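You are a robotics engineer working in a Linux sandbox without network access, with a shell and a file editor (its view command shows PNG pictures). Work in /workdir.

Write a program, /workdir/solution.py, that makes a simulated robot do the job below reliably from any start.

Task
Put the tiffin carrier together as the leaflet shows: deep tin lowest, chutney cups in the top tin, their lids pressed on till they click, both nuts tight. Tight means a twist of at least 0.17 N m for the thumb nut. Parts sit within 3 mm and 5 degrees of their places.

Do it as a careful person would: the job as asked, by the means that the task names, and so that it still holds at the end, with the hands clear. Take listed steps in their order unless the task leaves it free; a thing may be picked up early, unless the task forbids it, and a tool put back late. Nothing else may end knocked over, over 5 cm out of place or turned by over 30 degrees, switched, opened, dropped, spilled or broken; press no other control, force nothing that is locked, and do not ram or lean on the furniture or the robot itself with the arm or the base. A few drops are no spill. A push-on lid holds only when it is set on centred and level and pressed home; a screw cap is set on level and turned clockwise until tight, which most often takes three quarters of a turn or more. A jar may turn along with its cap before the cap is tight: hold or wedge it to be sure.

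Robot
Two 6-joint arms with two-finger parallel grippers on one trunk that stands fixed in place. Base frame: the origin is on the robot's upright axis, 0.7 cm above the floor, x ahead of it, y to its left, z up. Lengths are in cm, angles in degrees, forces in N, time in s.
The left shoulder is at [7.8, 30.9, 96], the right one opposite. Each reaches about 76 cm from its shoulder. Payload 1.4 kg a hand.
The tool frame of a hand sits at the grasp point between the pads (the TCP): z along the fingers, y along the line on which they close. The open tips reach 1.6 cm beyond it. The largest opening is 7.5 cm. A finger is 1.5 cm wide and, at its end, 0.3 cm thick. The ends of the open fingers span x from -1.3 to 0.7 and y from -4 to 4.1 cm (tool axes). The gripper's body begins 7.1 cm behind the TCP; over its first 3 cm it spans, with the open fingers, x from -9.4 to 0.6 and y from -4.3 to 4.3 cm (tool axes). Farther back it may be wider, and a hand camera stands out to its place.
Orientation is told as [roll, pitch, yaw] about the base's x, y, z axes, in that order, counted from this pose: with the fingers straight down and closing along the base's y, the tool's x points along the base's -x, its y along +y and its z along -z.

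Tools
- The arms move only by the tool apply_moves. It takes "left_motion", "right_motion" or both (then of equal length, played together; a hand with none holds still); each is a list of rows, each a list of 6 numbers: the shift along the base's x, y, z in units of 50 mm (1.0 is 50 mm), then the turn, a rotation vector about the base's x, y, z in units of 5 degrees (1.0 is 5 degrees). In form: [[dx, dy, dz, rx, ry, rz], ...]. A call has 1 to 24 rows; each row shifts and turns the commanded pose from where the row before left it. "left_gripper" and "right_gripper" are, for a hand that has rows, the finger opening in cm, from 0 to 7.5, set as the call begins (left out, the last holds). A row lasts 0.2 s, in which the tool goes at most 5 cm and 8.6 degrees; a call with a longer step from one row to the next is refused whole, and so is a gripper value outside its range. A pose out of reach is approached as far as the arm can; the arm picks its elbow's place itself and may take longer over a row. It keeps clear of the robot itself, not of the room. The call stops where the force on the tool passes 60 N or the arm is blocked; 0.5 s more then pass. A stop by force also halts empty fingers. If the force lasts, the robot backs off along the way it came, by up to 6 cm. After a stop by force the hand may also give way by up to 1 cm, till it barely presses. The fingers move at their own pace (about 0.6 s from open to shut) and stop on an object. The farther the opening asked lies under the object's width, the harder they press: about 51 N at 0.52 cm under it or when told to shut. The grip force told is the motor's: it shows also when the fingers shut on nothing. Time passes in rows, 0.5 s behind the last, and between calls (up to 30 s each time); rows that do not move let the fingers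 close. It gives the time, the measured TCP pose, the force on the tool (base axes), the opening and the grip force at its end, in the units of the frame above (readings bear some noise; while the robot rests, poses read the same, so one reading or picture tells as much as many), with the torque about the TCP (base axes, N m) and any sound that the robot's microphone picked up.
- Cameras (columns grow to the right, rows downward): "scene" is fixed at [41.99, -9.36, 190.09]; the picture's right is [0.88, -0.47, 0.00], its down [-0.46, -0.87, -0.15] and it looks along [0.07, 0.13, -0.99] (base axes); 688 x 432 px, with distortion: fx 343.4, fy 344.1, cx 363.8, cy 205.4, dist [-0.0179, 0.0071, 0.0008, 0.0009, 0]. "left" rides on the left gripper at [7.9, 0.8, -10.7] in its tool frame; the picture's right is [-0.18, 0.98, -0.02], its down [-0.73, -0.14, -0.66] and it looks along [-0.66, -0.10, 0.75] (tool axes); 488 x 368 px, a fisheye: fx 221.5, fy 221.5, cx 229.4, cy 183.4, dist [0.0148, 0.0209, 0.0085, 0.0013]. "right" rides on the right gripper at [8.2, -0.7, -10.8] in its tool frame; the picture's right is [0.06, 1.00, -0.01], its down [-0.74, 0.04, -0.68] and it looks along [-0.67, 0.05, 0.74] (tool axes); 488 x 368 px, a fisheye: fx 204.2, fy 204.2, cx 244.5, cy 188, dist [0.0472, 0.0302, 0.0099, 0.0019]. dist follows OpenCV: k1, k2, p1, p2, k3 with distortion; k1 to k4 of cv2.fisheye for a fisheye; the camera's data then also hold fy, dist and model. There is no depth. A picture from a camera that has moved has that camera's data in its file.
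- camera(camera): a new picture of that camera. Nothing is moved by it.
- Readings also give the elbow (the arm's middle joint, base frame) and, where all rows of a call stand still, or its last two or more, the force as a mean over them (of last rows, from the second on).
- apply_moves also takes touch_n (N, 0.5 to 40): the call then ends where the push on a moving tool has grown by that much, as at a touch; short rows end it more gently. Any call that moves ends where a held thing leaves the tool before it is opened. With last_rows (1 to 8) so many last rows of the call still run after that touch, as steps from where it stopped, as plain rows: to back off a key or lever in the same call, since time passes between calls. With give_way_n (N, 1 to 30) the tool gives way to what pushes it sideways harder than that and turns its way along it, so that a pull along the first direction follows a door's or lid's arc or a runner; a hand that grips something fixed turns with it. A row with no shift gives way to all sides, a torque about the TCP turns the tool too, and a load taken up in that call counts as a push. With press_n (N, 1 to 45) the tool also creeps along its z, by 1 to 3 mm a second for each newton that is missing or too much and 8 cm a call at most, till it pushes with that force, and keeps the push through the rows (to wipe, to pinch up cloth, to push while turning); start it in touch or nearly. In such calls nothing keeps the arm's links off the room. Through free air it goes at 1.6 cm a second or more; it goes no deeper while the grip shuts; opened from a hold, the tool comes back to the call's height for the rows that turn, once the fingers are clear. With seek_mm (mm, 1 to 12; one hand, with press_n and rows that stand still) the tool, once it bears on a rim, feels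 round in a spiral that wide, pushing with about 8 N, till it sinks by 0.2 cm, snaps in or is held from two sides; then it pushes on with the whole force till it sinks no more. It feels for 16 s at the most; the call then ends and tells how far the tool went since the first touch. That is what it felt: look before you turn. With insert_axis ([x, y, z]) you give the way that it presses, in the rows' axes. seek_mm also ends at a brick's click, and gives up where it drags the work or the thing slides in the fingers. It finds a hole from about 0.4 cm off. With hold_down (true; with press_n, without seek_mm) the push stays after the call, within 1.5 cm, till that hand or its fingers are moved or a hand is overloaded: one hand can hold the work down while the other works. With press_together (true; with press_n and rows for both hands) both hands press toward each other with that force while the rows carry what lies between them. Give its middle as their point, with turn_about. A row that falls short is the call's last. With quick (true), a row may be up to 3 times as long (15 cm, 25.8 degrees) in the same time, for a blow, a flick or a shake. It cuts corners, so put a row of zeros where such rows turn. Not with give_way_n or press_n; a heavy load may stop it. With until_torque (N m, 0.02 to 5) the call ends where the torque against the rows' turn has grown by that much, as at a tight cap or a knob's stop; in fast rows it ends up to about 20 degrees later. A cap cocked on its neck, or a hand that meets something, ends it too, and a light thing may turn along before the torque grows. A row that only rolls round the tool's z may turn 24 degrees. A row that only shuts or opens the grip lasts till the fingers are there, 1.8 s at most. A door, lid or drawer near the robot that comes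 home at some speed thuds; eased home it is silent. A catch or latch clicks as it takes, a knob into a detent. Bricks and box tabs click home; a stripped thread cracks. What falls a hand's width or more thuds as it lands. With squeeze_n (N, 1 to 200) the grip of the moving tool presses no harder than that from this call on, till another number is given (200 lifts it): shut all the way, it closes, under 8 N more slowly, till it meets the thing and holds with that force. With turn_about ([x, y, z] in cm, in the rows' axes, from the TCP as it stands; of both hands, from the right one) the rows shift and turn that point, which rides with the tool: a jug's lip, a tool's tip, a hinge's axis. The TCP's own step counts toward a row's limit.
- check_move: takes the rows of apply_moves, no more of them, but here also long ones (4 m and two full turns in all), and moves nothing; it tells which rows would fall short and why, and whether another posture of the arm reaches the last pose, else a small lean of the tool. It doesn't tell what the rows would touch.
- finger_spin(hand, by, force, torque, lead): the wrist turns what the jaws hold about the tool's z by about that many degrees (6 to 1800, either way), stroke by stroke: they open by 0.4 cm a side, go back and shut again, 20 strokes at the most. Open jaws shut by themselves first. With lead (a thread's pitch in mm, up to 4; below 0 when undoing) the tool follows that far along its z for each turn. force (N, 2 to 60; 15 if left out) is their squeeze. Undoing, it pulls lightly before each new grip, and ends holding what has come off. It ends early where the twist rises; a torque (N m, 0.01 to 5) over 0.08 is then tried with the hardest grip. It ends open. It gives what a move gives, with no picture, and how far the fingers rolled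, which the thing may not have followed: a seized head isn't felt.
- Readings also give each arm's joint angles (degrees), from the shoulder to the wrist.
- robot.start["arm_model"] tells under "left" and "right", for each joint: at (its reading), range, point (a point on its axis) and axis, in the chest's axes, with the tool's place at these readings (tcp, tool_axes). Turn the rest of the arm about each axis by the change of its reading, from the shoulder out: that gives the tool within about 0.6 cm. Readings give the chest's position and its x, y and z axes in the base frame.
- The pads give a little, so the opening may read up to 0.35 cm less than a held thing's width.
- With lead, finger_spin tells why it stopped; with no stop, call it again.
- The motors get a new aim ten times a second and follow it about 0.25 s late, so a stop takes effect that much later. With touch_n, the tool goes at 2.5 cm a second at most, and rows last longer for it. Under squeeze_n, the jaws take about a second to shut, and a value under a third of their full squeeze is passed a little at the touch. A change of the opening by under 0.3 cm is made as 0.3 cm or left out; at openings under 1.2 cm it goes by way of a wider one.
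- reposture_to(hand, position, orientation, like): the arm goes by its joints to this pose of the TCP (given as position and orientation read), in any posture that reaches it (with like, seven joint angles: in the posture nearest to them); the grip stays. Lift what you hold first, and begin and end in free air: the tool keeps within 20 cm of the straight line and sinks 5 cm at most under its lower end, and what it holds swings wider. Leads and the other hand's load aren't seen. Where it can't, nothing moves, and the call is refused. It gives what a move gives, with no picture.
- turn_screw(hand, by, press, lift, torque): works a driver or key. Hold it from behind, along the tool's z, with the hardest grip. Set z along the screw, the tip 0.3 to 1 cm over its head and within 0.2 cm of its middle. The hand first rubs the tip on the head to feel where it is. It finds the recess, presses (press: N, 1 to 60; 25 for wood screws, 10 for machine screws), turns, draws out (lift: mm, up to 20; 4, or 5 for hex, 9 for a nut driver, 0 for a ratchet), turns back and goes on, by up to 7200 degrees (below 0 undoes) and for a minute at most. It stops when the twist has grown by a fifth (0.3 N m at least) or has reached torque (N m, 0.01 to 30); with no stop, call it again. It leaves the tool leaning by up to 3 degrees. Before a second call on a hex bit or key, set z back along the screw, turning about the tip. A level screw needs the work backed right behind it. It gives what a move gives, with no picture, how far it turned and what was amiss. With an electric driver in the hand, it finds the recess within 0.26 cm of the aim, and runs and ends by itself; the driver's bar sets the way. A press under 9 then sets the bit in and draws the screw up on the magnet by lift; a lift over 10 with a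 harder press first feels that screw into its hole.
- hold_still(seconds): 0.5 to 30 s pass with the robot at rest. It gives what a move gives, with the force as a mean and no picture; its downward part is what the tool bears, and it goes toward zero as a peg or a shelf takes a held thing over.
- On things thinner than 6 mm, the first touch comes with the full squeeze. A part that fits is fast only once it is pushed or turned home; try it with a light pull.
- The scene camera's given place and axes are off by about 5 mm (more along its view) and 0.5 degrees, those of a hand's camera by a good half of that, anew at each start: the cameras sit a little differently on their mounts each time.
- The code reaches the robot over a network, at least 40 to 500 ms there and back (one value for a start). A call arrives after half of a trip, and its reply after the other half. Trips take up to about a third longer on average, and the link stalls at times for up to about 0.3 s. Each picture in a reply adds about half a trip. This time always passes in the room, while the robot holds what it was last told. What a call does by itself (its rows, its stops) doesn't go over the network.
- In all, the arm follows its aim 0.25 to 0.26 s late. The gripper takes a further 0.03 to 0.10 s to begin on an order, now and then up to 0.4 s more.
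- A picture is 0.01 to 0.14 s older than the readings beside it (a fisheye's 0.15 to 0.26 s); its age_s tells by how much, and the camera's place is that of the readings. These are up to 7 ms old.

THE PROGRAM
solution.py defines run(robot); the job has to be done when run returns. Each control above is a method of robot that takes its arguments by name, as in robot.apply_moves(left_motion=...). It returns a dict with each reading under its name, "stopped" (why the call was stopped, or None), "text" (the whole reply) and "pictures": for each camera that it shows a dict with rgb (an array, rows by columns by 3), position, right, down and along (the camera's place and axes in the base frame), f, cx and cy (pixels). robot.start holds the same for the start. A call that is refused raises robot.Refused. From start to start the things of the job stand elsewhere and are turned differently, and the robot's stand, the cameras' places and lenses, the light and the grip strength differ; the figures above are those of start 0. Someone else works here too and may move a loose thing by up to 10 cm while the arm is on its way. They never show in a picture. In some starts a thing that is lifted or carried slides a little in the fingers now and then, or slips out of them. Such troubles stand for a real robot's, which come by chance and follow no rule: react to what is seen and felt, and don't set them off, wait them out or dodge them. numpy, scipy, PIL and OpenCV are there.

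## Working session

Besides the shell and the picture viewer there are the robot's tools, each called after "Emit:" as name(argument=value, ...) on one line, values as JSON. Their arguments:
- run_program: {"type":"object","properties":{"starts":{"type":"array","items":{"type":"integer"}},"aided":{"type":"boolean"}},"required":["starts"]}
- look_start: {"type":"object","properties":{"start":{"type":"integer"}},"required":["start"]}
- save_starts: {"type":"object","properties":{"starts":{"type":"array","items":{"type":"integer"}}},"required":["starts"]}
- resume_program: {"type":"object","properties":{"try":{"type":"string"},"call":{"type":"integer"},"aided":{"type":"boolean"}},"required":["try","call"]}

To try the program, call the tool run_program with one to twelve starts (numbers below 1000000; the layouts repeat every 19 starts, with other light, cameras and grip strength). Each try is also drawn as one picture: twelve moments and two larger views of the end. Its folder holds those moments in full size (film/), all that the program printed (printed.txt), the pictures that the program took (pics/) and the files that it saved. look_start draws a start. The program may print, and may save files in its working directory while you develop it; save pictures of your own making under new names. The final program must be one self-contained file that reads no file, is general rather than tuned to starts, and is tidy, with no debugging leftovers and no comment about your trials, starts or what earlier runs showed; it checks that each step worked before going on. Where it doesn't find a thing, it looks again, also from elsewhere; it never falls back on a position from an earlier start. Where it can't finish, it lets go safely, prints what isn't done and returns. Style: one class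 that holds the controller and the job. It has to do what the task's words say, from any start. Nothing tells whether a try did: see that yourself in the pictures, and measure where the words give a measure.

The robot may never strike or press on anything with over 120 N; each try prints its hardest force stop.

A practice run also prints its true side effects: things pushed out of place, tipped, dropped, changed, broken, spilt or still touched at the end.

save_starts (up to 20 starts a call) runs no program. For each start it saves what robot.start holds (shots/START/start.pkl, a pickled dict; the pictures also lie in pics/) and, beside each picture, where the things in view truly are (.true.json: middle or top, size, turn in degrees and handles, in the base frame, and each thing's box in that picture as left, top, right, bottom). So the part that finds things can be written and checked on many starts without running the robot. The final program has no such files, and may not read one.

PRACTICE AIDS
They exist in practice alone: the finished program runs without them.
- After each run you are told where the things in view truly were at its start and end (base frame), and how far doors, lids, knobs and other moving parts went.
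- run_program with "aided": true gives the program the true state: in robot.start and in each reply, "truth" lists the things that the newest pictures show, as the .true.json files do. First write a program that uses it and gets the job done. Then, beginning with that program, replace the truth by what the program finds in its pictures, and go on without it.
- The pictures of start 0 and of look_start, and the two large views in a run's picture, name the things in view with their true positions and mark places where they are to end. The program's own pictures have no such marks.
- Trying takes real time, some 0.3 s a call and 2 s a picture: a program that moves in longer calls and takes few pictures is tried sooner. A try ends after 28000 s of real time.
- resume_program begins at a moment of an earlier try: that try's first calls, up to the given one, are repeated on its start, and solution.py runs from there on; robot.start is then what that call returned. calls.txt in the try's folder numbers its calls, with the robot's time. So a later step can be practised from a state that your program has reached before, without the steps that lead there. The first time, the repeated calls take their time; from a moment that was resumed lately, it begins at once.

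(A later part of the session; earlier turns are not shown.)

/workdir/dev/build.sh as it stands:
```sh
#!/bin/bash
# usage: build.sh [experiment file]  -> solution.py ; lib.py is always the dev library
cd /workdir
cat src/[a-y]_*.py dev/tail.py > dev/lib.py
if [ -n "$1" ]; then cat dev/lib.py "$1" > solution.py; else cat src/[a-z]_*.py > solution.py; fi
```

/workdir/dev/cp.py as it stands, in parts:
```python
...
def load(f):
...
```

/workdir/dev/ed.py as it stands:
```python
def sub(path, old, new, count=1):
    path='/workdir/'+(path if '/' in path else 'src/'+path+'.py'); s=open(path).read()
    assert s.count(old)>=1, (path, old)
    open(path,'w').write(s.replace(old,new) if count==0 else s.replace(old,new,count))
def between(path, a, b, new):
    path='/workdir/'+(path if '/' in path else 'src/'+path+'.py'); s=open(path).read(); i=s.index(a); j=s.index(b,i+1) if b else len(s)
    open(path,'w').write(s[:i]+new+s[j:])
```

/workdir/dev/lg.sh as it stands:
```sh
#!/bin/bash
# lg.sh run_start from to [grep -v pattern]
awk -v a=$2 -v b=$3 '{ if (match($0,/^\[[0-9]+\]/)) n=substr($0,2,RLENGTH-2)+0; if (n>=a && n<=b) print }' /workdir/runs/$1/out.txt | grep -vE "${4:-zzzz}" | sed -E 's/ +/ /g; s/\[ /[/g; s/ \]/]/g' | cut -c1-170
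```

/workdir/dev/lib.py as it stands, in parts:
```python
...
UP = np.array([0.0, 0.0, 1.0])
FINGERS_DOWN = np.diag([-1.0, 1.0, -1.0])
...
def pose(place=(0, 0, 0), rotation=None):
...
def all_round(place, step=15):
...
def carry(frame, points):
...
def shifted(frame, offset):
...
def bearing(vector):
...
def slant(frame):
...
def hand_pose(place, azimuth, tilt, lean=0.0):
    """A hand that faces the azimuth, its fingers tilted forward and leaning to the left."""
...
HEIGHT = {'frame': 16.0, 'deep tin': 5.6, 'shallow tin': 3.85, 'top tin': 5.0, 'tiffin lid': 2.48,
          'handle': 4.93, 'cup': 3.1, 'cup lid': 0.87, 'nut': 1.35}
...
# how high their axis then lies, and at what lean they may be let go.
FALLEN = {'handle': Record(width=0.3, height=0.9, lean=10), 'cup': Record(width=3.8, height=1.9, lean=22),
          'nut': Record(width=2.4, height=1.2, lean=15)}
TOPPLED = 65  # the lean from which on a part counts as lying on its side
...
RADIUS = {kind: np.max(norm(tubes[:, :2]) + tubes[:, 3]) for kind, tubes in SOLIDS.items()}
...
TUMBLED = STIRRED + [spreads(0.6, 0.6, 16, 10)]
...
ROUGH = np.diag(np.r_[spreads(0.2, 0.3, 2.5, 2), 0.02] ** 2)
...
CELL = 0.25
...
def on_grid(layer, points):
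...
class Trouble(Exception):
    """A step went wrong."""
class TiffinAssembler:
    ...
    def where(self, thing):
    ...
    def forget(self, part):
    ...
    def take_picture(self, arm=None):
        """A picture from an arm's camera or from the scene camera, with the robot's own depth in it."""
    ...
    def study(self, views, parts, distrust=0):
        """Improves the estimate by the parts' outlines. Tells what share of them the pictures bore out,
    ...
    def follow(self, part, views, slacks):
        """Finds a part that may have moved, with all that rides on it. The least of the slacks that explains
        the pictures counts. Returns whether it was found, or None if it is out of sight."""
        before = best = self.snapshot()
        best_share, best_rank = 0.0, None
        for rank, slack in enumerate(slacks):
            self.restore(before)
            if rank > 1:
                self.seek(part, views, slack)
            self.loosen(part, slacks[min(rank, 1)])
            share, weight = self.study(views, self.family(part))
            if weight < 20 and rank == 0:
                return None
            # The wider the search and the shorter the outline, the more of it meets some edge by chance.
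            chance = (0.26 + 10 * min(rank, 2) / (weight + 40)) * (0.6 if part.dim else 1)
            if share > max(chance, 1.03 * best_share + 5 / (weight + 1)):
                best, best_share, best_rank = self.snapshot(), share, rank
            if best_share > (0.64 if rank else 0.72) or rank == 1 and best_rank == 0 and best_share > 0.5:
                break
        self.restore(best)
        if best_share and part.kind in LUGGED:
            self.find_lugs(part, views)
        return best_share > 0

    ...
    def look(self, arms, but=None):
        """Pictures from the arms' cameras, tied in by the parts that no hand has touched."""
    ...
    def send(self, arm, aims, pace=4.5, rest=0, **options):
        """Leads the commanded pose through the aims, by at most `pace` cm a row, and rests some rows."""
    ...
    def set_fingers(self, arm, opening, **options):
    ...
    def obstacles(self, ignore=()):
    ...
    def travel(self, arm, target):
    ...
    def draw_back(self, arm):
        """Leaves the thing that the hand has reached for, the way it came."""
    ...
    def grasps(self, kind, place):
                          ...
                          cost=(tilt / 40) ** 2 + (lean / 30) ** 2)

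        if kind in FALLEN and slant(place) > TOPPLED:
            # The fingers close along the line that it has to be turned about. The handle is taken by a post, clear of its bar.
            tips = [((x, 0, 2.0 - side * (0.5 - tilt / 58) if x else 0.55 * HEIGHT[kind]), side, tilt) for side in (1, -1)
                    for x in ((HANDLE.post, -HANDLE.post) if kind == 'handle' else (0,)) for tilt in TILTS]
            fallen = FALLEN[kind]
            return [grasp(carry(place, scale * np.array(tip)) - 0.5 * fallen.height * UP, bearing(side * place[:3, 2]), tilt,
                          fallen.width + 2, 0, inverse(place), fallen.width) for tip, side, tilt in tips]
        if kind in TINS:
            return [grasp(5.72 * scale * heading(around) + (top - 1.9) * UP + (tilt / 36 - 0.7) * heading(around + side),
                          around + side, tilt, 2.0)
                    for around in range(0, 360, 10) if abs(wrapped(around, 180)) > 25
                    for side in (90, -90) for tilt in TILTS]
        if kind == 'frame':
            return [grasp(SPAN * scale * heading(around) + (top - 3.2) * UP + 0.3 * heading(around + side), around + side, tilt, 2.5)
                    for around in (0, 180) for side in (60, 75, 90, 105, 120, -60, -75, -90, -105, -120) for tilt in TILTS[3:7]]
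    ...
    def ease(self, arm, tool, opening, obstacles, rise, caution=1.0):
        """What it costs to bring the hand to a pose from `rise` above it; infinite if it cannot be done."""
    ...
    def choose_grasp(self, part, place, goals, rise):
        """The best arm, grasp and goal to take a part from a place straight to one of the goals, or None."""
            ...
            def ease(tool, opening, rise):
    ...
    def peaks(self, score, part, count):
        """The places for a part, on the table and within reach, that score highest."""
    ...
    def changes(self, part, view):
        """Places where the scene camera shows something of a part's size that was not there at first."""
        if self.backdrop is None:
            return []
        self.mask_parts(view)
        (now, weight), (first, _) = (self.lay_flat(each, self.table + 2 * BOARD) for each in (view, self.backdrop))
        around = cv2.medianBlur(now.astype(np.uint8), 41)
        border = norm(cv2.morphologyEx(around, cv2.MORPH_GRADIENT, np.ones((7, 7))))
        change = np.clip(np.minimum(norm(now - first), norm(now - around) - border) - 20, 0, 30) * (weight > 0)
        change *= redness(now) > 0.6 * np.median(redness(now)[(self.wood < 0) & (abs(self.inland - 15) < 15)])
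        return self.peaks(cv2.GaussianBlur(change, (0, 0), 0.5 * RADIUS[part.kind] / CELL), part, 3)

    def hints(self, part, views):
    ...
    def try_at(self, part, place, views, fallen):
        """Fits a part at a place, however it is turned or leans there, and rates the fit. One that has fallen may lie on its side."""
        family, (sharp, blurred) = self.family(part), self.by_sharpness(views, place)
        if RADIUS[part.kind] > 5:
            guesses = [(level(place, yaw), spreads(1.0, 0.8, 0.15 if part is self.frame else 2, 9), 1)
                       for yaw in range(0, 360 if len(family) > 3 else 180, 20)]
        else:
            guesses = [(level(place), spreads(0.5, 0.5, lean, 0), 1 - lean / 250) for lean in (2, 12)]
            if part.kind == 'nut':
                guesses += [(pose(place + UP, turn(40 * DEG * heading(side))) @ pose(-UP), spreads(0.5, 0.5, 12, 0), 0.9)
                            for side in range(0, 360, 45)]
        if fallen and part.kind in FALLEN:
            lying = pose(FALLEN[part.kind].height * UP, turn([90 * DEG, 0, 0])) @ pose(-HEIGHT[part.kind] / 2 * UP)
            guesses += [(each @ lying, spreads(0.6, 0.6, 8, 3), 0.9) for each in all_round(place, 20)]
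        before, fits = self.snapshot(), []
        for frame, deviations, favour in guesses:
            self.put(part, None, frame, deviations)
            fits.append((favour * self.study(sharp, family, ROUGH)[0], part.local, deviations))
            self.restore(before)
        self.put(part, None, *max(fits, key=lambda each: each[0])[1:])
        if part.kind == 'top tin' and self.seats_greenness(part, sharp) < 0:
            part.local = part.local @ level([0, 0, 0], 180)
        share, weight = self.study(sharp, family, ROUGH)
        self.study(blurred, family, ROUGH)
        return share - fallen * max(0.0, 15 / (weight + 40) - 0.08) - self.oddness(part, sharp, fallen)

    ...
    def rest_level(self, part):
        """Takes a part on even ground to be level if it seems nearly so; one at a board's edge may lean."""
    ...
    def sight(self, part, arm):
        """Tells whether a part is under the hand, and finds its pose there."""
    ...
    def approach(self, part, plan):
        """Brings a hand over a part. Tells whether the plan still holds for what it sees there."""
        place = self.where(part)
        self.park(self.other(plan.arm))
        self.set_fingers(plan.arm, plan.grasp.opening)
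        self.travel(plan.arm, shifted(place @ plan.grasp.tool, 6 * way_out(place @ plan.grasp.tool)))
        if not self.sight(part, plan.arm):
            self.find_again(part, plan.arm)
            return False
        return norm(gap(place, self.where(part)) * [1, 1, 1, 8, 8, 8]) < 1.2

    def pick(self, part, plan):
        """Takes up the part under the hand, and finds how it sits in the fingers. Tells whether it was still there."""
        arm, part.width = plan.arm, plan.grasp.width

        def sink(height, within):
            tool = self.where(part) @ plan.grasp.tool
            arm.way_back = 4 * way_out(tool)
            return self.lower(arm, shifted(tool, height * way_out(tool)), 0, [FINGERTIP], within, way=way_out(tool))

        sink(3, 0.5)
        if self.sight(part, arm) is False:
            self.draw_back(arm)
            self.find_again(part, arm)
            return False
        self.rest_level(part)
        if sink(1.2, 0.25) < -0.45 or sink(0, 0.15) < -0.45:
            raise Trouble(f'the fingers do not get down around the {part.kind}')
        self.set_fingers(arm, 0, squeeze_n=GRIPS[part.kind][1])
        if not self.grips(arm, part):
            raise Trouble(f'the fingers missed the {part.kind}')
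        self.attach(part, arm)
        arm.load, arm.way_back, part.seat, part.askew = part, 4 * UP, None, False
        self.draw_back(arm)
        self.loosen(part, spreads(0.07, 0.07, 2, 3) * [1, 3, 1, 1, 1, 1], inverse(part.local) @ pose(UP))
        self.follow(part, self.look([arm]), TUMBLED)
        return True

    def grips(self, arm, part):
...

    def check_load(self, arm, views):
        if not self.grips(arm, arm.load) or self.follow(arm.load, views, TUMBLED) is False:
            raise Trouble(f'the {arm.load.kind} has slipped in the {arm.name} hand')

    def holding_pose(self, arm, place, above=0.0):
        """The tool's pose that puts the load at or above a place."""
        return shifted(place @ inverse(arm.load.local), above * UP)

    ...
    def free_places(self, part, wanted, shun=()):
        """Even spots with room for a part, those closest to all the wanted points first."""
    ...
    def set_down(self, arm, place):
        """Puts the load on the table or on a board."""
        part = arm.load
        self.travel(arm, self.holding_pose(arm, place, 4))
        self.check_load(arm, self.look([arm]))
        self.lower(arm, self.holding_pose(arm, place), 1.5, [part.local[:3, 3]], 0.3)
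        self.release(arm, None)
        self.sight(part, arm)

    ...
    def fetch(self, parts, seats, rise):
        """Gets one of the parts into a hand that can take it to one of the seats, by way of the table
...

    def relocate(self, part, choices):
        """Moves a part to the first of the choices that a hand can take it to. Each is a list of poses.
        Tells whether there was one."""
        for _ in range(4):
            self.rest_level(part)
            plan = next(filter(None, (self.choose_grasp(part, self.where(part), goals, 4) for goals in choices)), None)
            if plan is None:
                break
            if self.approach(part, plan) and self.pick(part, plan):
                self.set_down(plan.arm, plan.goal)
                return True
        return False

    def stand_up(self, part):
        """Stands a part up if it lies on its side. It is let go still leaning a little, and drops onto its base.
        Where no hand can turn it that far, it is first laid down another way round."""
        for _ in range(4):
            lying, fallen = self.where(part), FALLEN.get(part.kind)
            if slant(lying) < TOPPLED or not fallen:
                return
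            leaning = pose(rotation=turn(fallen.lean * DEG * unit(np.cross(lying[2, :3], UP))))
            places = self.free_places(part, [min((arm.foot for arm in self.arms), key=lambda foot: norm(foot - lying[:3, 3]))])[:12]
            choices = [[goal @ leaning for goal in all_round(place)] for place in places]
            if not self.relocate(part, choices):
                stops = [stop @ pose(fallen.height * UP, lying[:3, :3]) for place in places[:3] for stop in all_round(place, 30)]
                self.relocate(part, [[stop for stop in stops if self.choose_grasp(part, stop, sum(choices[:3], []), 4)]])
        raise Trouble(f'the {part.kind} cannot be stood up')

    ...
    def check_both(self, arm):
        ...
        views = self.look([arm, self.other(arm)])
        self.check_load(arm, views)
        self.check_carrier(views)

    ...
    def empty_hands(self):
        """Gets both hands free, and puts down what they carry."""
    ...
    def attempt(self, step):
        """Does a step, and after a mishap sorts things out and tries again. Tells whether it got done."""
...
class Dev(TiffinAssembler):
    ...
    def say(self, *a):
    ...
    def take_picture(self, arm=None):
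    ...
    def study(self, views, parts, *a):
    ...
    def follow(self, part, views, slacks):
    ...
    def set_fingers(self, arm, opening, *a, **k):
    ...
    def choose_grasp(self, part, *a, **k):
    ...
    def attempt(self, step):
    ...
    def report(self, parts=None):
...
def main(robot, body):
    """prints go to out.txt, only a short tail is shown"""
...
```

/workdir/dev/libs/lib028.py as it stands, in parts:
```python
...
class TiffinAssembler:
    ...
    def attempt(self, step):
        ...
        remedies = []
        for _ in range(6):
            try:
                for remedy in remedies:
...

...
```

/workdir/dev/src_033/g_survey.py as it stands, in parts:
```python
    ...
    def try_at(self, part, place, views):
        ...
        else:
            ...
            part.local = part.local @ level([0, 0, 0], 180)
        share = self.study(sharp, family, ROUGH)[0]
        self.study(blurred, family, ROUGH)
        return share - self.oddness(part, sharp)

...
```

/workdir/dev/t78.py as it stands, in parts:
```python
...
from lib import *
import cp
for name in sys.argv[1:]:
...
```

View /tmp/m.png

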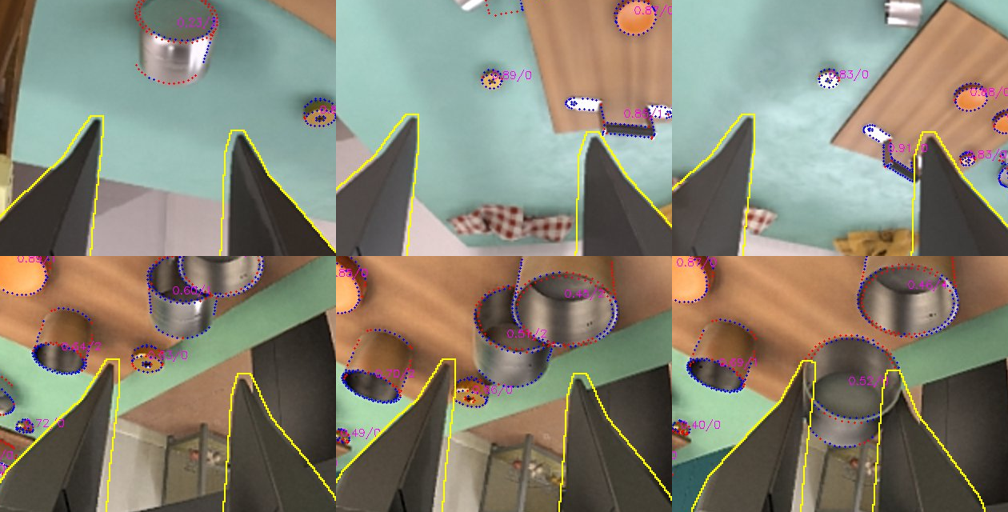

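```bash
cd /workdir/dev; rm /tmp/m.png; bash lg.sh 034_start108 345 352 "plan.*None\|try" | cut -c1-140 | head -5; python - <<'EOF'
import pickle
L=pickle.load(open('/workdir/runs/034_start108/log.pkl','rb'))
for i in range(320,356):
    if L[i][0]=='camera': print(i,[(t['centre'],t['yaw'],t['tilt']) for t in L[i][2]['truth'] if 'nut' in t['name'] and t['centre'][1]<0], L[i-1][2].get('right_orientation'))
EOF
python mont.py /tmp/m.png 3 1.2 380,250,640,440 $(ls ../runs/034_start108/ov_03{3,4,5}?.jpg | head -3); python - <<'EOF'
import pickle,glob,collections
c=collections.Counter()
for f in glob.glob('/workdir/runs/0[23]*/log.pkl'):
    try: L=pickle.load(open(f,'rb'))
    except Exception: continue
    if L[0][2]['time_s']>1: continue
    c['n']+=1
    for t in L[0][2].get('truth') or []:
        if t.get('tilt',0)>20 and ('nut' in t['name'] or 'cup' in t['name'] or 'tiffin' in t['name']): c[t['name'],t['tilt'],int(f.split('start')[1].split('/')[0])]+=1
print(c)
EOF
```

```text
[345] shut 2.44 25.0
[348] follow nut 0.21/50 0.25/52 0.27/44 0.45/50 moved [0. 0. 0.] [0. 0. 0.] FAILED
[351] follow nut 0.23/51 0.26/33 0.38/44 0.38/42 moved [0. 0. 0.] [0. 0. 0.] FAILED
Setback: the nut has slipped in the right hand
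320 [([34.2, -24.5, 75.1], -83.0, 35)] [-2.3, 3.2, -44.6]
325 [([34.2, -24.5, 75.1], -83.0, 35)] [-25.6, -33.7, 111.0]
334 [([34.2, -24.5, 75.1], -83.0, 35)] [-25.5, -34.1, 111.7]
348 [([34.0, -24.1, 78.8], -82.0, 42)] [-23.4, -35.4, 111.4]
351 [([28.4, -39.9, 77.6], -129.0, 20)] [1.3, -22.4, 54.3]
354 [([34.5, -33.8, 77.9], -144.0, 25)] [2.1, -7.0, 39.0]
Counter({'n': 63, ('thumb nut', 36, 88): 1, ('thumb nut', 48, 80): 1, ('thumb nut', 36, 12): 1, ('chutney cup', 25, 75): 1, ('thumb nut', 48, 23): 1, ('chutney cup', 22, 106): 1})
```

View /tmp/m.png

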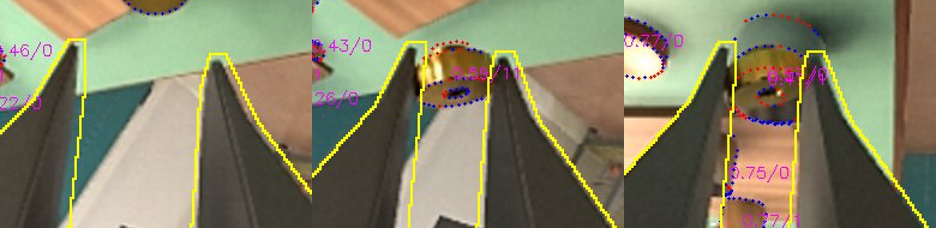

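```bash
cd /workdir/dev; cat > e.py <<'EOF'
from ed import *
sub('d_estimate','chance = (0.26 + 10 * min(rank, 2) / (weight + 40))','chance = (0.26 + (part.parent not in self.arms) * 10 * min(rank, 2) / (weight + 40))')
sub('h_handle','''        self.check_load(arm, self.look([arm]))
''','''        self.follow(part, self.look([arm]), TUMBLED)
''')
between('h_handle','    def check_load(','    def holding_pose(','')
sub('h_handle','''        self.check_load(arm, views)
''','''        if not self.grips(arm, arm.load) or self.follow(arm.load, views, TUMBLED) is False:
            raise Trouble(f'the {arm.load.kind} has slipped in the {arm.name} hand')
''')
sub('b_shapes',''', lean=22),
          'nut': Record(width=2.4, height=1.2, lean=15)}''',''', lean=22)}''')
sub('f_grasp','fallen.width + 2, 0,','min(5.2, fallen.width + 2), 0,')
sub('h_handle','''        if not self.sight(part, plan.arm):
''','''        seen = self.sight(part, plan.arm)
        if part.kind == 'cup' and slant(place) > TOPPLED and self.study(self.look([plan.arm]), [part])[0] < 0.4:
            part.local = part.local @ pose(HEIGHT['cup'] * UP, FINGERS_DOWN)  # its bright rim must be at the other end
        elif not seen:
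''')
between('h_handle','''        for _ in range(4):
            lying, fallen''','''            lying, fallen''','''        for _ in range(6):
''')
sub('h_handle','''                self.relocate(part, [[stop for stop in stops if self.choose_grasp(part, stop, sum(choices[:3], []), 4)]])
''','''                self.relocate(part, [[stop for stop in stops if self.choose_grasp(part, stop, sum(choices[:3], []), 4)]], 1)
''')
sub('h_handle','if not self.relocate(part, choices):','if self.relocate(part, choices, 1) is None:')
between('h_handle','    def relocate(','            if self.approach(part, plan) and','''    def relocate(self, part, choices, tries=4):
        """Moves a part to the first of the choices that a hand can take it to. Each is a list of poses.
        Tells whether that got done, or returns None if there is no such choice."""
        for _ in range(tries):
            self.rest_level(part)
            plan = next(filter(None, (self.choose_grasp(part, self.where(part), goals, 4) for goals in choices)), None)
            if plan is None:
                return None
''')
sub('g_survey','''        return self.peaks(cv2.GaussianBlur(change, (0, 0), 0.5 * RADIUS[part.kind] / CELL), part, 3)
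''','''        score = cv2.GaussianBlur(change, (0, 0), 0.5 * RADIUS[part.kind] / CELL)
        score *= score == cv2.dilate(score, np.ones((9, 9)))
        return [place for place in self.peaks(score, part, 3) if on_grid(score, place) > 2.5]
''')
sub('g_survey','''        share, weight = self.study(sharp, family, ROUGH)
''','''        share = self.study(sharp, family, ROUGH)[0]
''')
sub('g_survey','share - fallen * max(0.0, 15 / (weight + 40) - 0.08) - ','share - ')
EOF
python e.py; cat > x18.py <<'EOF'


def topple(d, part, rng):
    arm, _ = d.fetch([part], all_round(15 * UP), 3); place = d.free_places(part, [d.right.foot + [38, 5, 0]])[0]; tools = []
    for a, tilt, lean in itertools.product(range(-90, 91, 15), range(-20, 50, 10), range(-40, 41, 10)):
        R = hand_pose([0, 0, 0], bearing(place - arm.foot) + a, tilt, lean); P = R @ part.local
        if not 50 < slant(P) < 100 or abs(P[2, 0]) > .3: continue
        tool = shifted(R, place - carry(P, 1.5 * UP) * [1, 1, 0] + (1.2 - carry(R, d.body(arm))[:, 2].min()) * UP)
        if d.ease(arm, tool, 6, d.obstacles([part]), 4) < 9: tools.append(tool)
    tool = tools[rng.integers(len(tools))]; d.travel(arm, tool); d.set_fingers(arm, 6); d.send(arm, [], rest=4)
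    d.forget(part); arm.load = None; arm.way_back = 7 * UP; d.draw_back(arm)


def body(d):
    d.attempt(d.survey); rng = np.random.default_rng(int(d.left.reading[0, 3] * 100)); part = d.kit[5]
    for _ in range(2):
        d.say('TOPPLE')
        try: topple(d, part, rng)
        except Exception as t: d.say('topple failed', repr(t)); d.empty_hands()
        d.attempt(d.survey); d.report([part])
        d.attempt(partial(d.stand_up, part)); d.attempt(d.empty_hands); d.take_picture(); d.say('RESULT'); d.report([part])


def run(robot): main(robot, body)
EOF
bash build.sh dev/x18.py; cp lib.py libs/lib035.py; export OMP_NUM_THREADS=1; (python lost.py 034_start100 140; python lost.py 034_start101 140 155) >/dev/null & python lost.py 034_start108 188 305 > /dev/null; wait; sed -i "s/^import cp/import cp; Dev.say=lambda *a:None/" t78.py; python t78.py 033_start101_1144 033_start108_1249 034_start100_140 034_start101_140 034_start101_155 034_start108_188 034_start108_305 | grep -E "^03|True|\] 0\.[4-9]" | cut -c1-130
```

```text
033_start101_1144 cup {((49.6, 26.7, 75.4), 37.0, 0)}
   True [50.  27.5] 0.56 ['0.56/151', '0.60/49'] [49.48 26.99 75.12] slant 3 az -109
   True [40.75 53.  ] 0.06 ['0.30/35', '0.23/49'] [40.36 52.15 74.54] slant 108 az 175
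   False [49.5 27. ] 0.55 ['0.55/154', '0.60/49'] [49.45 26.97 75.12] slant 2 az -103
033_start108_1249 handle {((48.8, -25.1, 75.0), 75.0, 94)}
   True [ 48.25 -24.75] 0.54 ['0.54/383', '0.59/286'] [ 49.03 -25.38  74.67] slant 100 az 165Traceback (most recent call last):
  File "/workdir/dev/lost.py", line 30, in <module>
    for a in sys.argv[2:]: dump(sys.argv[1],int(a))
                           ~~~~^^^^^^^^^^^^^^^^^^^^
  File "/workdir/dev/lost.py", line 17, in dump
    try: d.assemble()
         ~~~~~~~~~~^^
  File "/workdir/dev/libs/lib034.py", line 2215, in assemble
    while steps and self.attempt(steps[0][1]):
                    ~~~~~~~~~~~~^^^^^^^^^^^^^
  File "/workdir/dev/libs/lib034.py", line 2362, in attempt
    r = TiffinAssembler.attempt(self, step)
  File "/workdir/dev/libs/lib034.py", line 2198, in attempt
    step()
    ~~~~^^
  File "/workdir/dev/libs/lib034.py", line 2135, in thread
    self.mount(kind, seats, self.scale * (free - MARKS[kind][0, 2] + 0.2), self.scale * free + 2.2)
    ~~~~~~~~~~^^^^^^^^^^^^^^^^^^^^^^^^^^^^^^^^^^^^^^^^^^^^^^^^^^^^^^^^^^^^^^^^^^^^^^^^^^^^^^^^^^^^^
  File "/workdir/dev/libs/lib034.py", line 1882, in mount
    arm, seat = self.fetch(there or [part for part in parts if part.parent is None], seats, max(3, hover - 0.7))
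                ~~~~~~~~~~^^^^^^^^^^^^^^^^^^^^^^^^^^^^^^^^^^^^^^^^^^^^^^^^^^^^^^^^^^^^^^^^^^^^^^^^^^^^^^^^^^^^^^
  File "/workdir/dev/libs/lib034.py", line 1742, in fetch
    if self.approach(plan.part, plan) and self.pick(plan.part, plan):
       ~~~~~~~~~~~~~^^^^^^^^^^^^^^^^^
  File "/workdir/dev/libs/lib034.py", line 1612, in approach
    self.set_fingers(plan.arm, plan.grasp.opening)
    ~~~~~~~~~~~~~~~~^^^^^^^^^^^^^^^^^^^^^^^^^^^^^^
  File "/workdir/dev/libs/lib034.py", line 2325, in set_fingers
    TiffinAssembler.set_fingers(self, arm, opening, *a, **k)
    ~~~~~~~~~~~~~~~~~~~~~~~~~~~^^^^^^^^^^^^^^^^^^^^^^^^^^^^^
  File "/workdir/dev/libs/lib034.py", line 1084, in set_fingers
    self.send(arm, [], rest=1, **{arm.name + '_gripper': opening}, **options)
    ~~~~~~~~~^^^^^^^^^^^^^^^^^^^^^^^^^^^^^^^^^^^^^^^^^^^^^^^^^^^^^^^^^^^^^^^^
  File "/workdir/dev/libs/lib034.py", line 1063, in send
    reply = self.robot.apply_moves(**{arm.name + '_motion': rows[first:first + 24]}, **options)
  File "/workdir/dev/replay.py", line 16, in call
    e=s.all[i]; assert e[0]==name,(i,e[0],name); s.log.append(e); rep=copy.deepcopy(e[2])
                       ^^^^^^^^^^
AssertionError: (120, 'camera', 'apply_moves')
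Traceback (most recent call last):
  File "/workdir/dev/lost.py", line 30, in <module>
    for a in sys.argv[2:]: dump(sys.argv[1],int(a))
                           ~~~~^^^^^^^^^^^^^^^^^^^^
  File "/workdir/dev/lost.py", line 17, in dump
    try: d.assemble()
         ~~~~~~~~~~^^
  File "/workdir/dev/libs/lib034.py", line 2215, in assemble
    while steps and self.attempt(steps[0][1]):
                    ~~~~~~~~~~~~^^^^^^^^^^^^^
  File "/workdir/dev/libs/lib034.py", line 2362, in attempt
    r = TiffinAssembler.attempt(self, step)
  File "/workdir/dev/libs/lib034.py", line 2198, in attempt
    step()
    ~~~~^^
  File "/workdir/dev/libs/lib034.py", line 2135, in thread
    self.mount(kind, seats, self.scale * (free - MARKS[kind][0, 2] + 0.2), self.scale * free + 2.2)
    ~~~~~~~~~~^^^^^^^^^^^^^^^^^^^^^^^^^^^^^^^^^^^^^^^^^^^^^^^^^^^^^^^^^^^^^^^^^^^^^^^^^^^^^^^^^^^^^
  File "/workdir/dev/libs/lib034.py", line 1882, in mount
    arm, seat = self.fetch(there or [part for part in parts if part.parent is None], seats, max(3, hover - 0.7))
                ~~~~~~~~~~^^^^^^^^^^^^^^^^^^^^^^^^^^^^^^^^^^^^^^^^^^^^^^^^^^^^^^^^^^^^^^^^^^^^^^^^^^^^^^^^^^^^^^
  File "/workdir/dev/libs/lib034.py", line 1742, in fetch
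    if self.approach(plan.part, plan) and self.pick(plan.part, plan):
       ~~~~~~~~~~~~~^^^^^^^^^^^^^^^^^
  File "/workdir/dev/libs/lib034.py", line 1612, in approach
    self.set_fingers(plan.arm, plan.grasp.opening)
    ~~~~~~~~~~~~~~~~^^^^^^^^^^^^^^^^^^^^^^^^^^^^^^
  File "/workdir/dev/libs/lib034.py", line 2325, in set_fingers
    TiffinAssembler.set_fingers(self, arm, opening, *a, **k)
    ~~~~~~~~~~~~~~~~~~~~~~~~~~~^^^^^^^^^^^^^^^^^^^^^^^^^^^^^
  File "/workdir/dev/libs/lib034.py", line 1084, in set_fingers
    self.send(arm, [], rest=1, **{arm.name + '_gripper': opening}, **options)
    ~~~~~~~~~^^^^^^^^^^^^^^^^^^^^^^^^^^^^^^^^^^^^^^^^^^^^^^^^^^^^^^^^^^^^^^^^
  File "/workdir/dev/libs/lib034.py", line 1063, in send
    reply = self.robot.apply_moves(**{arm.name + '_motion': rows[first:first + 24]}, **options)
  File "/workdir/dev/replay.py", line 16, in call
    e=s.all[i]; assert e[0]==name,(i,e[0],name); s.log.append(e); rep=copy.deepcopy(e[2])
                       ^^^^^^^^^^
AssertionError: (73, 'camera', 'apply_moves')
Traceback (most recent call last):
  File "/workdir/dev/lost.py", line 30, in <module>
    for a in sys.argv[2:]: dump(sys.argv[1],int(a))
                           ~~~~^^^^^^^^^^^^^^^^^^^^
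  File "/workdir/dev/lost.py", line 17, in dump
    try: d.assemble()
         ~~~~~~~~~~^^
  File "/workdir/dev/libs/lib034.py", line 2215, in assemble
    while steps and self.attempt(steps[0][1]):
                    ~~~~~~~~~~~~^^^^^^^^^^^^^
  File "/workdir/dev/libs/lib034.py", line 2362, in attempt
    r = TiffinAssembler.attempt(self, step)
  File "/workdir/dev/libs/lib034.py", line 2198, in attempt
    step()
    ~~~~^^
  File "/workdir/dev/libs/lib034.py", line 2135, in thread
    self.mount(kind, seats, self.scale * (free - MARKS[kind][0, 2] + 0.2), self.scale * free + 2.2)
    ~~~~~~~~~~^^^^^^^^^^^^^^^^^^^^^^^^^^^^^^^^^^^^^^^^^^^^^^^^^^^^^^^^^^^^^^^^^^^^^^^^^^^^^^^^^^^^^
  File "/workdir/dev/libs/lib034.py", line 1882, in mount
    arm, seat = self.fetch(there or [part for part in parts if part.parent is None], seats, max(3, hover - 0.7))
                ~~~~~~~~~~^^^^^^^^^^^^^^^^^^^^^^^^^^^^^^^^^^^^^^^^^^^^^^^^^^^^^^^^^^^^^^^^^^^^^^^^^^^^^^^^^^^^^^
  File "/workdir/dev/libs/lib034.py", line 1742, in fetch
    if self.approach(plan.part, plan) and self.pick(plan.part, plan):
       ~~~~~~~~~~~~~^^^^^^^^^^^^^^^^^
  File "/workdir/dev/libs/lib034.py", line 1612, in approach
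    self.set_fingers(plan.arm, plan.grasp.opening)
    ~~~~~~~~~~~~~~~~^^^^^^^^^^^^^^^^^^^^^^^^^^^^^^
  File "/workdir/dev/libs/lib034.py", line 2325, in set_fingers
    TiffinAssembler.set_fingers(self, arm, opening, *a, **k)
    ~~~~~~~~~~~~~~~~~~~~~~~~~~~^^^^^^^^^^^^^^^^^^^^^^^^^^^^^
  File "/workdir/dev/libs/lib034.py", line 1084, in set_fingers
    self.send(arm, [], rest=1, **{arm.name + '_gripper': opening}, **options)
    ~~~~~~~~~^^^^^^^^^^^^^^^^^^^^^^^^^^^^^^^^^^^^^^^^^^^^^^^^^^^^^^^^^^^^^^^^
  File "/workdir/dev/libs/lib034.py", line 1063, in send
    reply = self.robot.apply_moves(**{arm.name + '_motion': rows[first:first + 24]}, **options)
  File "/workdir/dev/replay.py", line 16, in call
    e=s.all[i]; assert e[0]==name,(i,e[0],name); s.log.append(e); rep=copy.deepcopy(e[2])
                       ^^^^^^^^^^
AssertionError: (73, 'camera', 'apply_moves')
Traceback (most recent call last):
  File "/workdir/dev/t78.py", line 5, in <module>
    d,views=load(name); views.sort(key=lambda v:v.arm is not None); run=name.rsplit('_',1)[0]
            ~~~~^^^^^^
  File "/workdir/dev/lost.py", line 23, in load
    state,vs,truth=pickle.load(open(f'/workdir/lost/{name}.pkl','rb'))
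                               ~~~~^^^^^^^^^^^^^^^^^^^^^^^^^^^^^^^^^^
FileNotFoundError: [Errno 2] No such file or directory: '/workdir/lost/034_start100_140.pkl'
```

Emit:
run_program(starts=[100,101,105], aided=true)

```text
start 100: the program ran to its end; ended at 415 s after 255 calls; force stops 0; side effects: none; picture: runs/035_start100/film.png
truly, at the start (base frame, cm): tiffin frame middle [50.9, -5.3, 80.8], turned -85.0 degrees; deep tiffin tin middle [45.5, 28.9, 76.6], turned 175.0 degrees; shallow tiffin tin middle [42.5, 15.6, 75.8], turned 143.0 degrees; top tiffin tin middle [60.2, 13.9, 76.3], turned -49.0 degrees; tiffin lid middle [62.5, 29.1, 75.1], turned 5.0 degrees; tiffin handle middle [57.9, -26.9, 76.3], turned -77.0 degrees; chutney cup middle [32.2, -32.8, 74.6], turned -106.0 degrees; chutney cup middle [57.4, -38.1, 75.4], turned 67.0 degrees; chutney cup middle [52.3, -32.0, 75.4], turned -172.0 degrees; cup lid middle [38.7, -2.9, 73.5], turned 145.0 degrees; cup lid middle [44.5, -26.3, 74.3], turned -177.0 degrees; cup lid middle [46.0, -19.3, 74.3], turned -164.0 degrees; thumb nut middle [37.1, -26.9, 74.6], turned 99.0 degrees; thumb nut middle [38.4, -44.2, 73.8], turned -164.0 degrees; cup board middle [49.1, -26.8, 73.5], turned -94.0 degrees; tin board middle [53.1, 22.1, 73.5], turned -94.0 degrees
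truly, at the end (base frame, cm): tiffin frame middle [50.9, -5.3, 80.8], turned -85.0 degrees; deep tiffin tin middle [45.5, 28.9, 76.6], turned 175.0 degrees; shallow tiffin tin middle [42.5, 15.6, 75.8], turned 143.0 degrees; top tiffin tin middle [60.2, 13.9, 76.3], turned -49.0 degrees; tiffin lid middle [62.5, 29.1, 75.1], turned 5.0 degrees; tiffin handle middle [48.3, -43.7, 75.5], turned -15.0 degrees; chutney cup middle [32.2, -32.8, 74.6], turned -106.0 degrees; chutney cup middle [57.4, -38.1, 75.4], turned 67.0 degrees; chutney cup middle [52.3, -32.0, 75.4], turned -172.0 degrees; cup lid middle [38.7, -2.9, 73.5], turned 145.0 degrees; cup lid middle [44.5, -26.3, 74.3], turned -177.0 degrees; cup lid middle [46.0, -19.3, 74.3], turned -164.0 degrees; thumb nut middle [37.1, -26.9, 74.6], turned 99.0 degrees; thumb nut middle [38.4, -44.2, 73.8], turned -164.0 degrees; cup board middle [49.1, -26.8, 73.5], turned -94.0 degrees
truly, parts that move: brown carton back wall turns from 90 (shut) to 0 (open) degrees: 178 at the start, 178 to 178 on the way, 178 at the end
4] CHECKPOINT 07
[255] RESULT
[255] handle      true [48.3, -43.7, 75.5] -15.0 0 err [ 0.16 -0.11 -0.27] yaw -0.4 tilt 1.5
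[255] real 354 s, cpu 65 s

start 101: the program ran to its end; ended at 427 s after 251 calls; force stops 0; side effects: none; picture: runs/035_start101/film.png
truly, at the start (base frame, cm): tiffin frame middle [57.0, 7.8, 80.9], turned -92.0 degrees; deep tiffin tin middle [45.2, 31.8, 76.6], turned -17.0 degrees; shallow tiffin tin middle [40.6, 52.4, 75.8], turned 11.0 degrees; top tiffin tin middle [61.6, 28.8, 76.3], turned -49.0 degrees; tiffin lid middle [66.2, 51.4, 75.1], turned -157.0 degrees; tiffin handle middle [63.4, -15.7, 76.3], turned 74.0 degrees; chutney cup middle [46.3, 9.1, 74.6], turned 10.0 degrees; chutney cup middle [45.4, -32.4, 74.6], turned -170.0 degrees; chutney cup middle [40.0, 11.5, 74.6], turned 175.0 degrees; cup lid middle [49.8, -6.7, 74.4], turned 42.0 degrees; cup lid middle [49.3, -14.6, 74.4], turned 43.0 degrees; cup lid middle [42.1, -8.7, 74.4], turned -129.0 degrees; thumb nut middle [55.7, -31.2, 73.8], turned 72.0 degrees; thumb nut middle [59.3, -5.7, 74.6], turned 113.0 degrees; cup board middle [54.0, -13.9, 73.5], turned -89.0 degrees; tin board middle [54.2, 37.4, 73.5], turned -94.0 degrees
truly, at the end (base frame, cm): tiffin frame middle [57.0, 7.8, 80.9], turned -92.0 degrees; deep tiffin tin middle [45.2, 31.8, 76.6], turned -17.0 degrees; shallow tiffin tin middle [40.6, 52.4, 75.8], turned 11.0 degrees; top tiffin tin middle [61.6, 28.8, 76.3], turned -49.0 degrees; tiffin lid middle [66.2, 51.4, 75.1], turned -157.0 degrees; tiffin handle middle [53.0, -40.0, 75.5], turned 135.0 degrees; chutney cup middle [46.3, 9.1, 74.6], turned 10.0 degrees; chutney cup middle [45.4, -32.4, 74.6], turned -170.0 degrees; chutney cup middle [40.0, 11.5, 74.6], turned 175.0 degrees; cup lid middle [49.8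, -6.7, 74.4], turned 42.0 degrees; cup lid middle [49.3, -14.6, 74.4], turned 43.0 degrees; cup lid middle [42.1, -8.7, 74.4], turned -129.0 degrees; thumb nut middle [55.7, -31.2, 73.8], turned 72.0 degrees; thumb nut middle [59.3, -5.7, 74.6], turned 113.0 degrees; tin board middle [54.2, 37.4, 73.5], turned -94.0 degrees
0] CHECKPOINT 07
[251] RESULT
[251] handle      true [53.0, -40.0, 75.5] 135.0 0 err [-0.19  0.17 -0.4 ] yaw -0.4 tilt 0.3
[251] real 371 s, cpu 82 s

start 105: the program ran to its end; ended at 2381 s after 1470 calls; force stops 0; side effects: none; picture: runs/035_start105/film.png
truly, at the start (base frame, cm): tiffin frame middle [55.7, -0.4, 81.6], turned -103.0 degrees; deep tiffin tin middle [44.7, 32.2, 77.4], turned -3.0 degrees; shallow tiffin tin middle [42.6, 18.3, 76.5], turned 150.0 degrees; top tiffin tin middle [60.2, 18.3, 77.1], turned -45.0 degrees; tiffin lid middle [60.1, 34.5, 75.9], turned 144.0 degrees; tiffin handle middle [62.8, -26.8, 77.1], turned 88.0 degrees; chutney cup middle [44.0, -34.9, 76.2], turned -105.0 degrees; chutney cup middle [41.6, 4.8, 75.4], turned 60.0 degrees; chutney cup middle [37.8, -30.8, 75.4], turned 80.0 degrees; cup lid middle [53.0, -14.8, 75.1], turned -52.0 degrees; cup lid middle [51.0, -26.6, 75.1], turned 67.0 degrees; cup lid middle [41.3, -7.3, 74.3], turned -71.0 degrees; thumb nut middle [56.8, -39.1, 74.6], turned 124.0 degrees; thumb nut middle [64.4, -7.7, 74.6], turned 17.0 degrees; cup board middle [53.5, -24.0, 74.3], turned -87.0 degrees; tin board middle [52.8, 25.7, 74.3], turned -90.0 degrees
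truly, at the end (base frame, cm): tiffin frame middle [55.7, -0.4, 81.6], turned -103.0 degrees; deep tiffin tin middle [44.7, 32.2, 77.4], turned -3.0 degrees; shallow tiffin tin middle [42.6, 18.3, 76.5], turned 150.0 degrees; top tiffin tin middle [60.2, 18.3, 77.1], turned -45.0 degrees; tiffin lid middle [60.1, 34.5, 75.9], turned 144.0 degrees; tiffin handle middle [47.5, -44.8, 76.3], turned 120.0 degrees; chutney cup middle [43.7, -34.6, 76.2], turned -106.0 degrees; chutney cup middle [41.6, 4.8, 75.4], turned 60.0 degrees; chutney cup middle [37.8, -30.8, 75.4], turned 80.0 degrees; cup lid middle [53.0, -14.7, 75.1], turned -52.0 degrees; cup lid middle [51.0, -26.5, 75.1], turned 67.0 degrees; cup lid middle [41.3, -7.3, 74.3], turned -71.0 degrees; thumb nut middle [56.8, -39.1, 74.6], turned 124.0 degrees; thumb nut middle [64.4, -7.7, 74.6], turned 17.0 degrees
ECKPOINT 07
[1470] RESULT
[1470] handle      true [47.5, -44.8, 76.3] 120.0 0 err [-0.18  0.38  0.45] yaw -0.4 tilt 1.8
[1470] real 2528 s, cpu 967 s
```

```bash
cd /workdir/dev; for r in 100 101; do echo == $r; grep -E "TOPPLE|topple|try True|Setback|  true \[|FIND|shut" ../runs/035_start$r/out.txt | tr -s ' ' | cut -c1-120 | uniq | head -14; done; echo == 105; bash lg.sh 035_start105 40 420 "plan.*None\|try False" | cut -c1-130 | head -60
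```

```text
== 100
[37] TOPPLE
[62] shut 1.74 52.0
[106] try True [ 54. -22.] 0.55 ['0.55/402', '0.56/481'] slant 95 az 132
[107] handle true [55.4, -21.5, 74.8] 45.0 94 err [ 0.21 -0.12 -0.37] yaw -0.6 tilt 94.1
[131] shut 0.17 51.7
[161] handle true [43.0, -52.0, 75.5] -47.0 0 err [ 0.15 -0.26 0.01] yaw 0.3 tilt 0.7
[161] TOPPLE
[186] shut 1.25 51.6
[189] topple failed ValueError('high <= 0')
[252] handle true [48.3, -43.7, 75.5] -15.0 0 err [ 0.16 -0.11 -0.27] yaw -0.4 tilt 1.5
[255] handle true [48.3, -43.7, 75.5] -15.0 0 err [ 0.16 -0.11 -0.27] yaw -0.4 tilt 1.5
== 101
[37] TOPPLE
[63] shut 1.74 60.2
[107] try True [ 55.25 -20.25] 0.61 ['0.61/418', '0.62/384'] slant 95 az -154
[108] handle true [56.2, -20.9, 74.8] -64.0 94 err [ 0.04 0.16 -0.55] yaw 0.7 tilt 95.4
[132] shut 0.17 60.2
[161] handle true [52.6, -39.3, 75.5] 150.0 0 err [ 0.05 -0.18 -0.04] yaw 0.5 tilt 1.2
[161] TOPPLE
[185] shut 1.26 60.0
[188] topple failed ValueError('high <= 0')
[248] handle true [53.0, -40.0, 75.5] 135.0 0 err [-0.19 0.17 -0.4 ] yaw -0.4 tilt 0.3
[251] handle true [53.0, -40.0, 75.5] 135.0 0 err [-0.19 0.17 -0.4 ] yaw -0.4 tilt 0.3
== 105
[42] follow handle 0.83/184 moved [-0.02 0.01 0.05] [-0.3 0.2 -0.2] 
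[50] lower 0.13 of 0.00 in 8 calls miss [0.1 -0.04] lag [-0.1 0.05 0.28]
[52] follow handle 0.81/220 moved [-0.02 -0.05 0.01] [-0. 0.2 -0.2] 
[58] lower 0.25 of 0.00 in 6 calls miss [0.09 -0.04] lag [-0.2 -0.02 0.2]
[62] lower -0.03 of 0.00 in 4 calls miss [0.07 0.08] lag [-0.11 0.11 0.28]
[63] shut 1.74 54.2
[66] follow handle 0.76/151 moved [0.06 0.01 0.1] [0.1 -0.1 -0.5] 
[71] STEP 2 survey [] t=117
[107] follow frame 0.75/2172 moved [-0.05 -0.01 0.04] [0. 0. -0.] 
[107] follow top tin 0.66/1894 0.65/1893 moved [-0.02 -0.02 -0.] [-0.2 -0.1 -0.1] 
[107] follow tiffin lid 0.73/1284 moved [-0.01 -0.02 0.02] [-0. 0.1 -0.1] 
[107] follow deep tin 0.70/1242 0.70/1232 moved [-0.01 0. -0.] [0.1 -0.1 -0.1] 
[107] follow shallow tin 0.66/1287 0.64/1288 moved [-0. 0.01 0.] [0. -0. 0.] 
[107] follow cup lid 0.91/263 moved [-0.02 0.01 0.] [-0. 0.2 0.] 
[107] follow cup lid 0.83/318 moved [-0.02 0.01 0.01] [-0.1 0.1 -0.] 
[107] follow cup lid 0.90/286 moved [0.01 0.04 -0.] [-0.1 -0.1 -0.] 
[107] follow cup 0.77/298 moved [0.01 -0.01 -0.01] [0. -0. 0.] 
[107] follow cup 0.63/274 0.66/272 moved [-0.11 0.07 -0.02] [-0.2 -0.5 -0.] 
[107] follow cup 0.65/252 0.66/250 moved [0. -0.02 -0.04] [0. 0.2 -0.] 
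[107] follow nut 0.75/220 moved [0.01 -0.02 -0.02] [0.2 -0.1 0.] 
[107] follow nut 0.73/276 moved [-0.02 -0.01 0.02] [0.1 -0.1 0.] 
[107] try False [80.5 25.5] 0.26 ['0.30/464', '0.28/336'] slant 1 az -73
[107] discover handle False
[141] follow frame 0.71/1915 0.71/1911 moved [0.02 0.01 0.01] [0. 0. -0.1] 
[141] follow top tin 0.65/1974 0.65/1973 moved [0. -0.04 0.05] [-0.3 0.2 0.1] 
[141] follow tiffin lid 0.72/1478 moved [-0.05 -0.04 0.1] [-0. -0. -0.] 
[141] follow deep tin 0.70/1232 0.69/1219 moved [-0.01 -0.03 0.04] [0.3 0.2 0.1] 
[141] follow shallow tin 0.68/1297 0.68/1296 moved [-0.02 -0.08 0.03] [-0.8 0.1 -0.1] 
[141] follow cup lid 0.90/205 moved [0. 0.02 -0.] [-0.1 0.1 0.] 
[141] follow cup lid 0.81/289 moved [0.01 0. -0.02] [-0.1 0.2 -0.] 
[141] follow cup lid 0.87/283 moved [0.01 0.03 -0.01] [-0.2 0. -0.] 
[141] follow cup 0.78/289 moved [0.02 0.02 -0.01] [0. -0.2 0.] 
[141] follow cup 0.68/257 0.71/257 moved [-0.12 0.09 -0.02] [-0.3 -0.5 -0.] 
[141] follow cup 0.69/244 0.69/242 moved [0.01 0.03 -0.02] [0.3 0. 0.] 
[141] follow nut 0.74/212 moved [0.01 -0.05 -0.03] [0.1 -0. 0.] 
[141] follow nut 0.73/195 moved [0.01 -0.01 -0.01] [0.3 -0.1 0.] 
[141] try False [80.5 25.] 0.30 ['0.30/423', '0.17/274'] slant 1 az 110
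[141] try False [81. 42.25] 0.26 ['0.31/314', '0.31/222'] slant 4 az -81
[141] discover handle False
[175] follow frame 0.77/2692 moved [-0.04 -0.05 0.03] [0. 0. -0.] 
[175] follow top tin 0.67/1910 0.67/1912 moved [0.02 -0. -0.05] [0.2 0. -0.2] 
[175] follow tiffin lid 0.69/1136 0.70/1136 moved [-0.01 -0.05 -0.01] [0.1 -0.1 -0.1] 
[175] follow deep tin 0.71/1354 0.72/1353 moved [-0.02 -0.04 0.01] [0. -0.2 0.1] 
[175] follow shallow tin 0.70/1462 0.70/1463 moved [-0.02 -0.05 0.02] [-0.2 -0.5 -0.2] 
[175] follow cup lid 0.90/325 moved [-0.06 -0.02 -0.02] [-0.1 0.3 0.] 
[175] follow cup lid 0.82/302 moved [-0.01 -0.05 -0.03] [-0.2 -0. -0.] 
[175] follow cup lid 0.84/318 moved [-0.02 -0.03 -0.02] [-0.1 -0.2 -0.] 
[175] follow cup 0.80/376 moved [-0.04 -0.02 0.01] [0.1 -0.2 0.] 
[175] follow cup 0.66/309 0.67/309 moved [-0.15 0. -0.05] [-0.2 -0.4 -0.] 
[175] follow cup 0.63/271 0.63/270 moved [-0.05 -0.03 -0.03] [-0. -0.1 0.] 
[175] follow nut 0.70/226 0.72/226 moved [-0.02 -0.07 -0.05] [-0.2 -0. -0.] 
[175] follow nut 0.68/302 0.67/302 moved [0.01 -0.03 -0.03] [-0.1 -0.3 -0.] 
[175] discover handle False
Setback: not found: handle
[209] follow frame 0.74/2160 moved [0.05 -0.03 -0.02] [0. -0. -0.1] 
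[209] follow top tin 0.68/1868 0.67/1868 moved [0.03 -0.01 -0.03] [-0.2 -0. 0.2] 
[209] follow tiffin lid 0.72/1261 0.72/1265 moved [0. 0. -0.01] [-0.1 0.1 -0.] 
[209] follow deep tin 0.70/1238 0.70/1232 moved [0.02 0.02 -0.03] [0.1 0.4 -0.] 
[209] follow shallow tin 0.66/1279 0.63/1279 moved [0.02 0.02 -0.01] [0.2 0.3 0.] 
[209] follow cup lid 0.89/248 moved [0.03 -0.03 -0.01] [0.1 0. -0.] 
```

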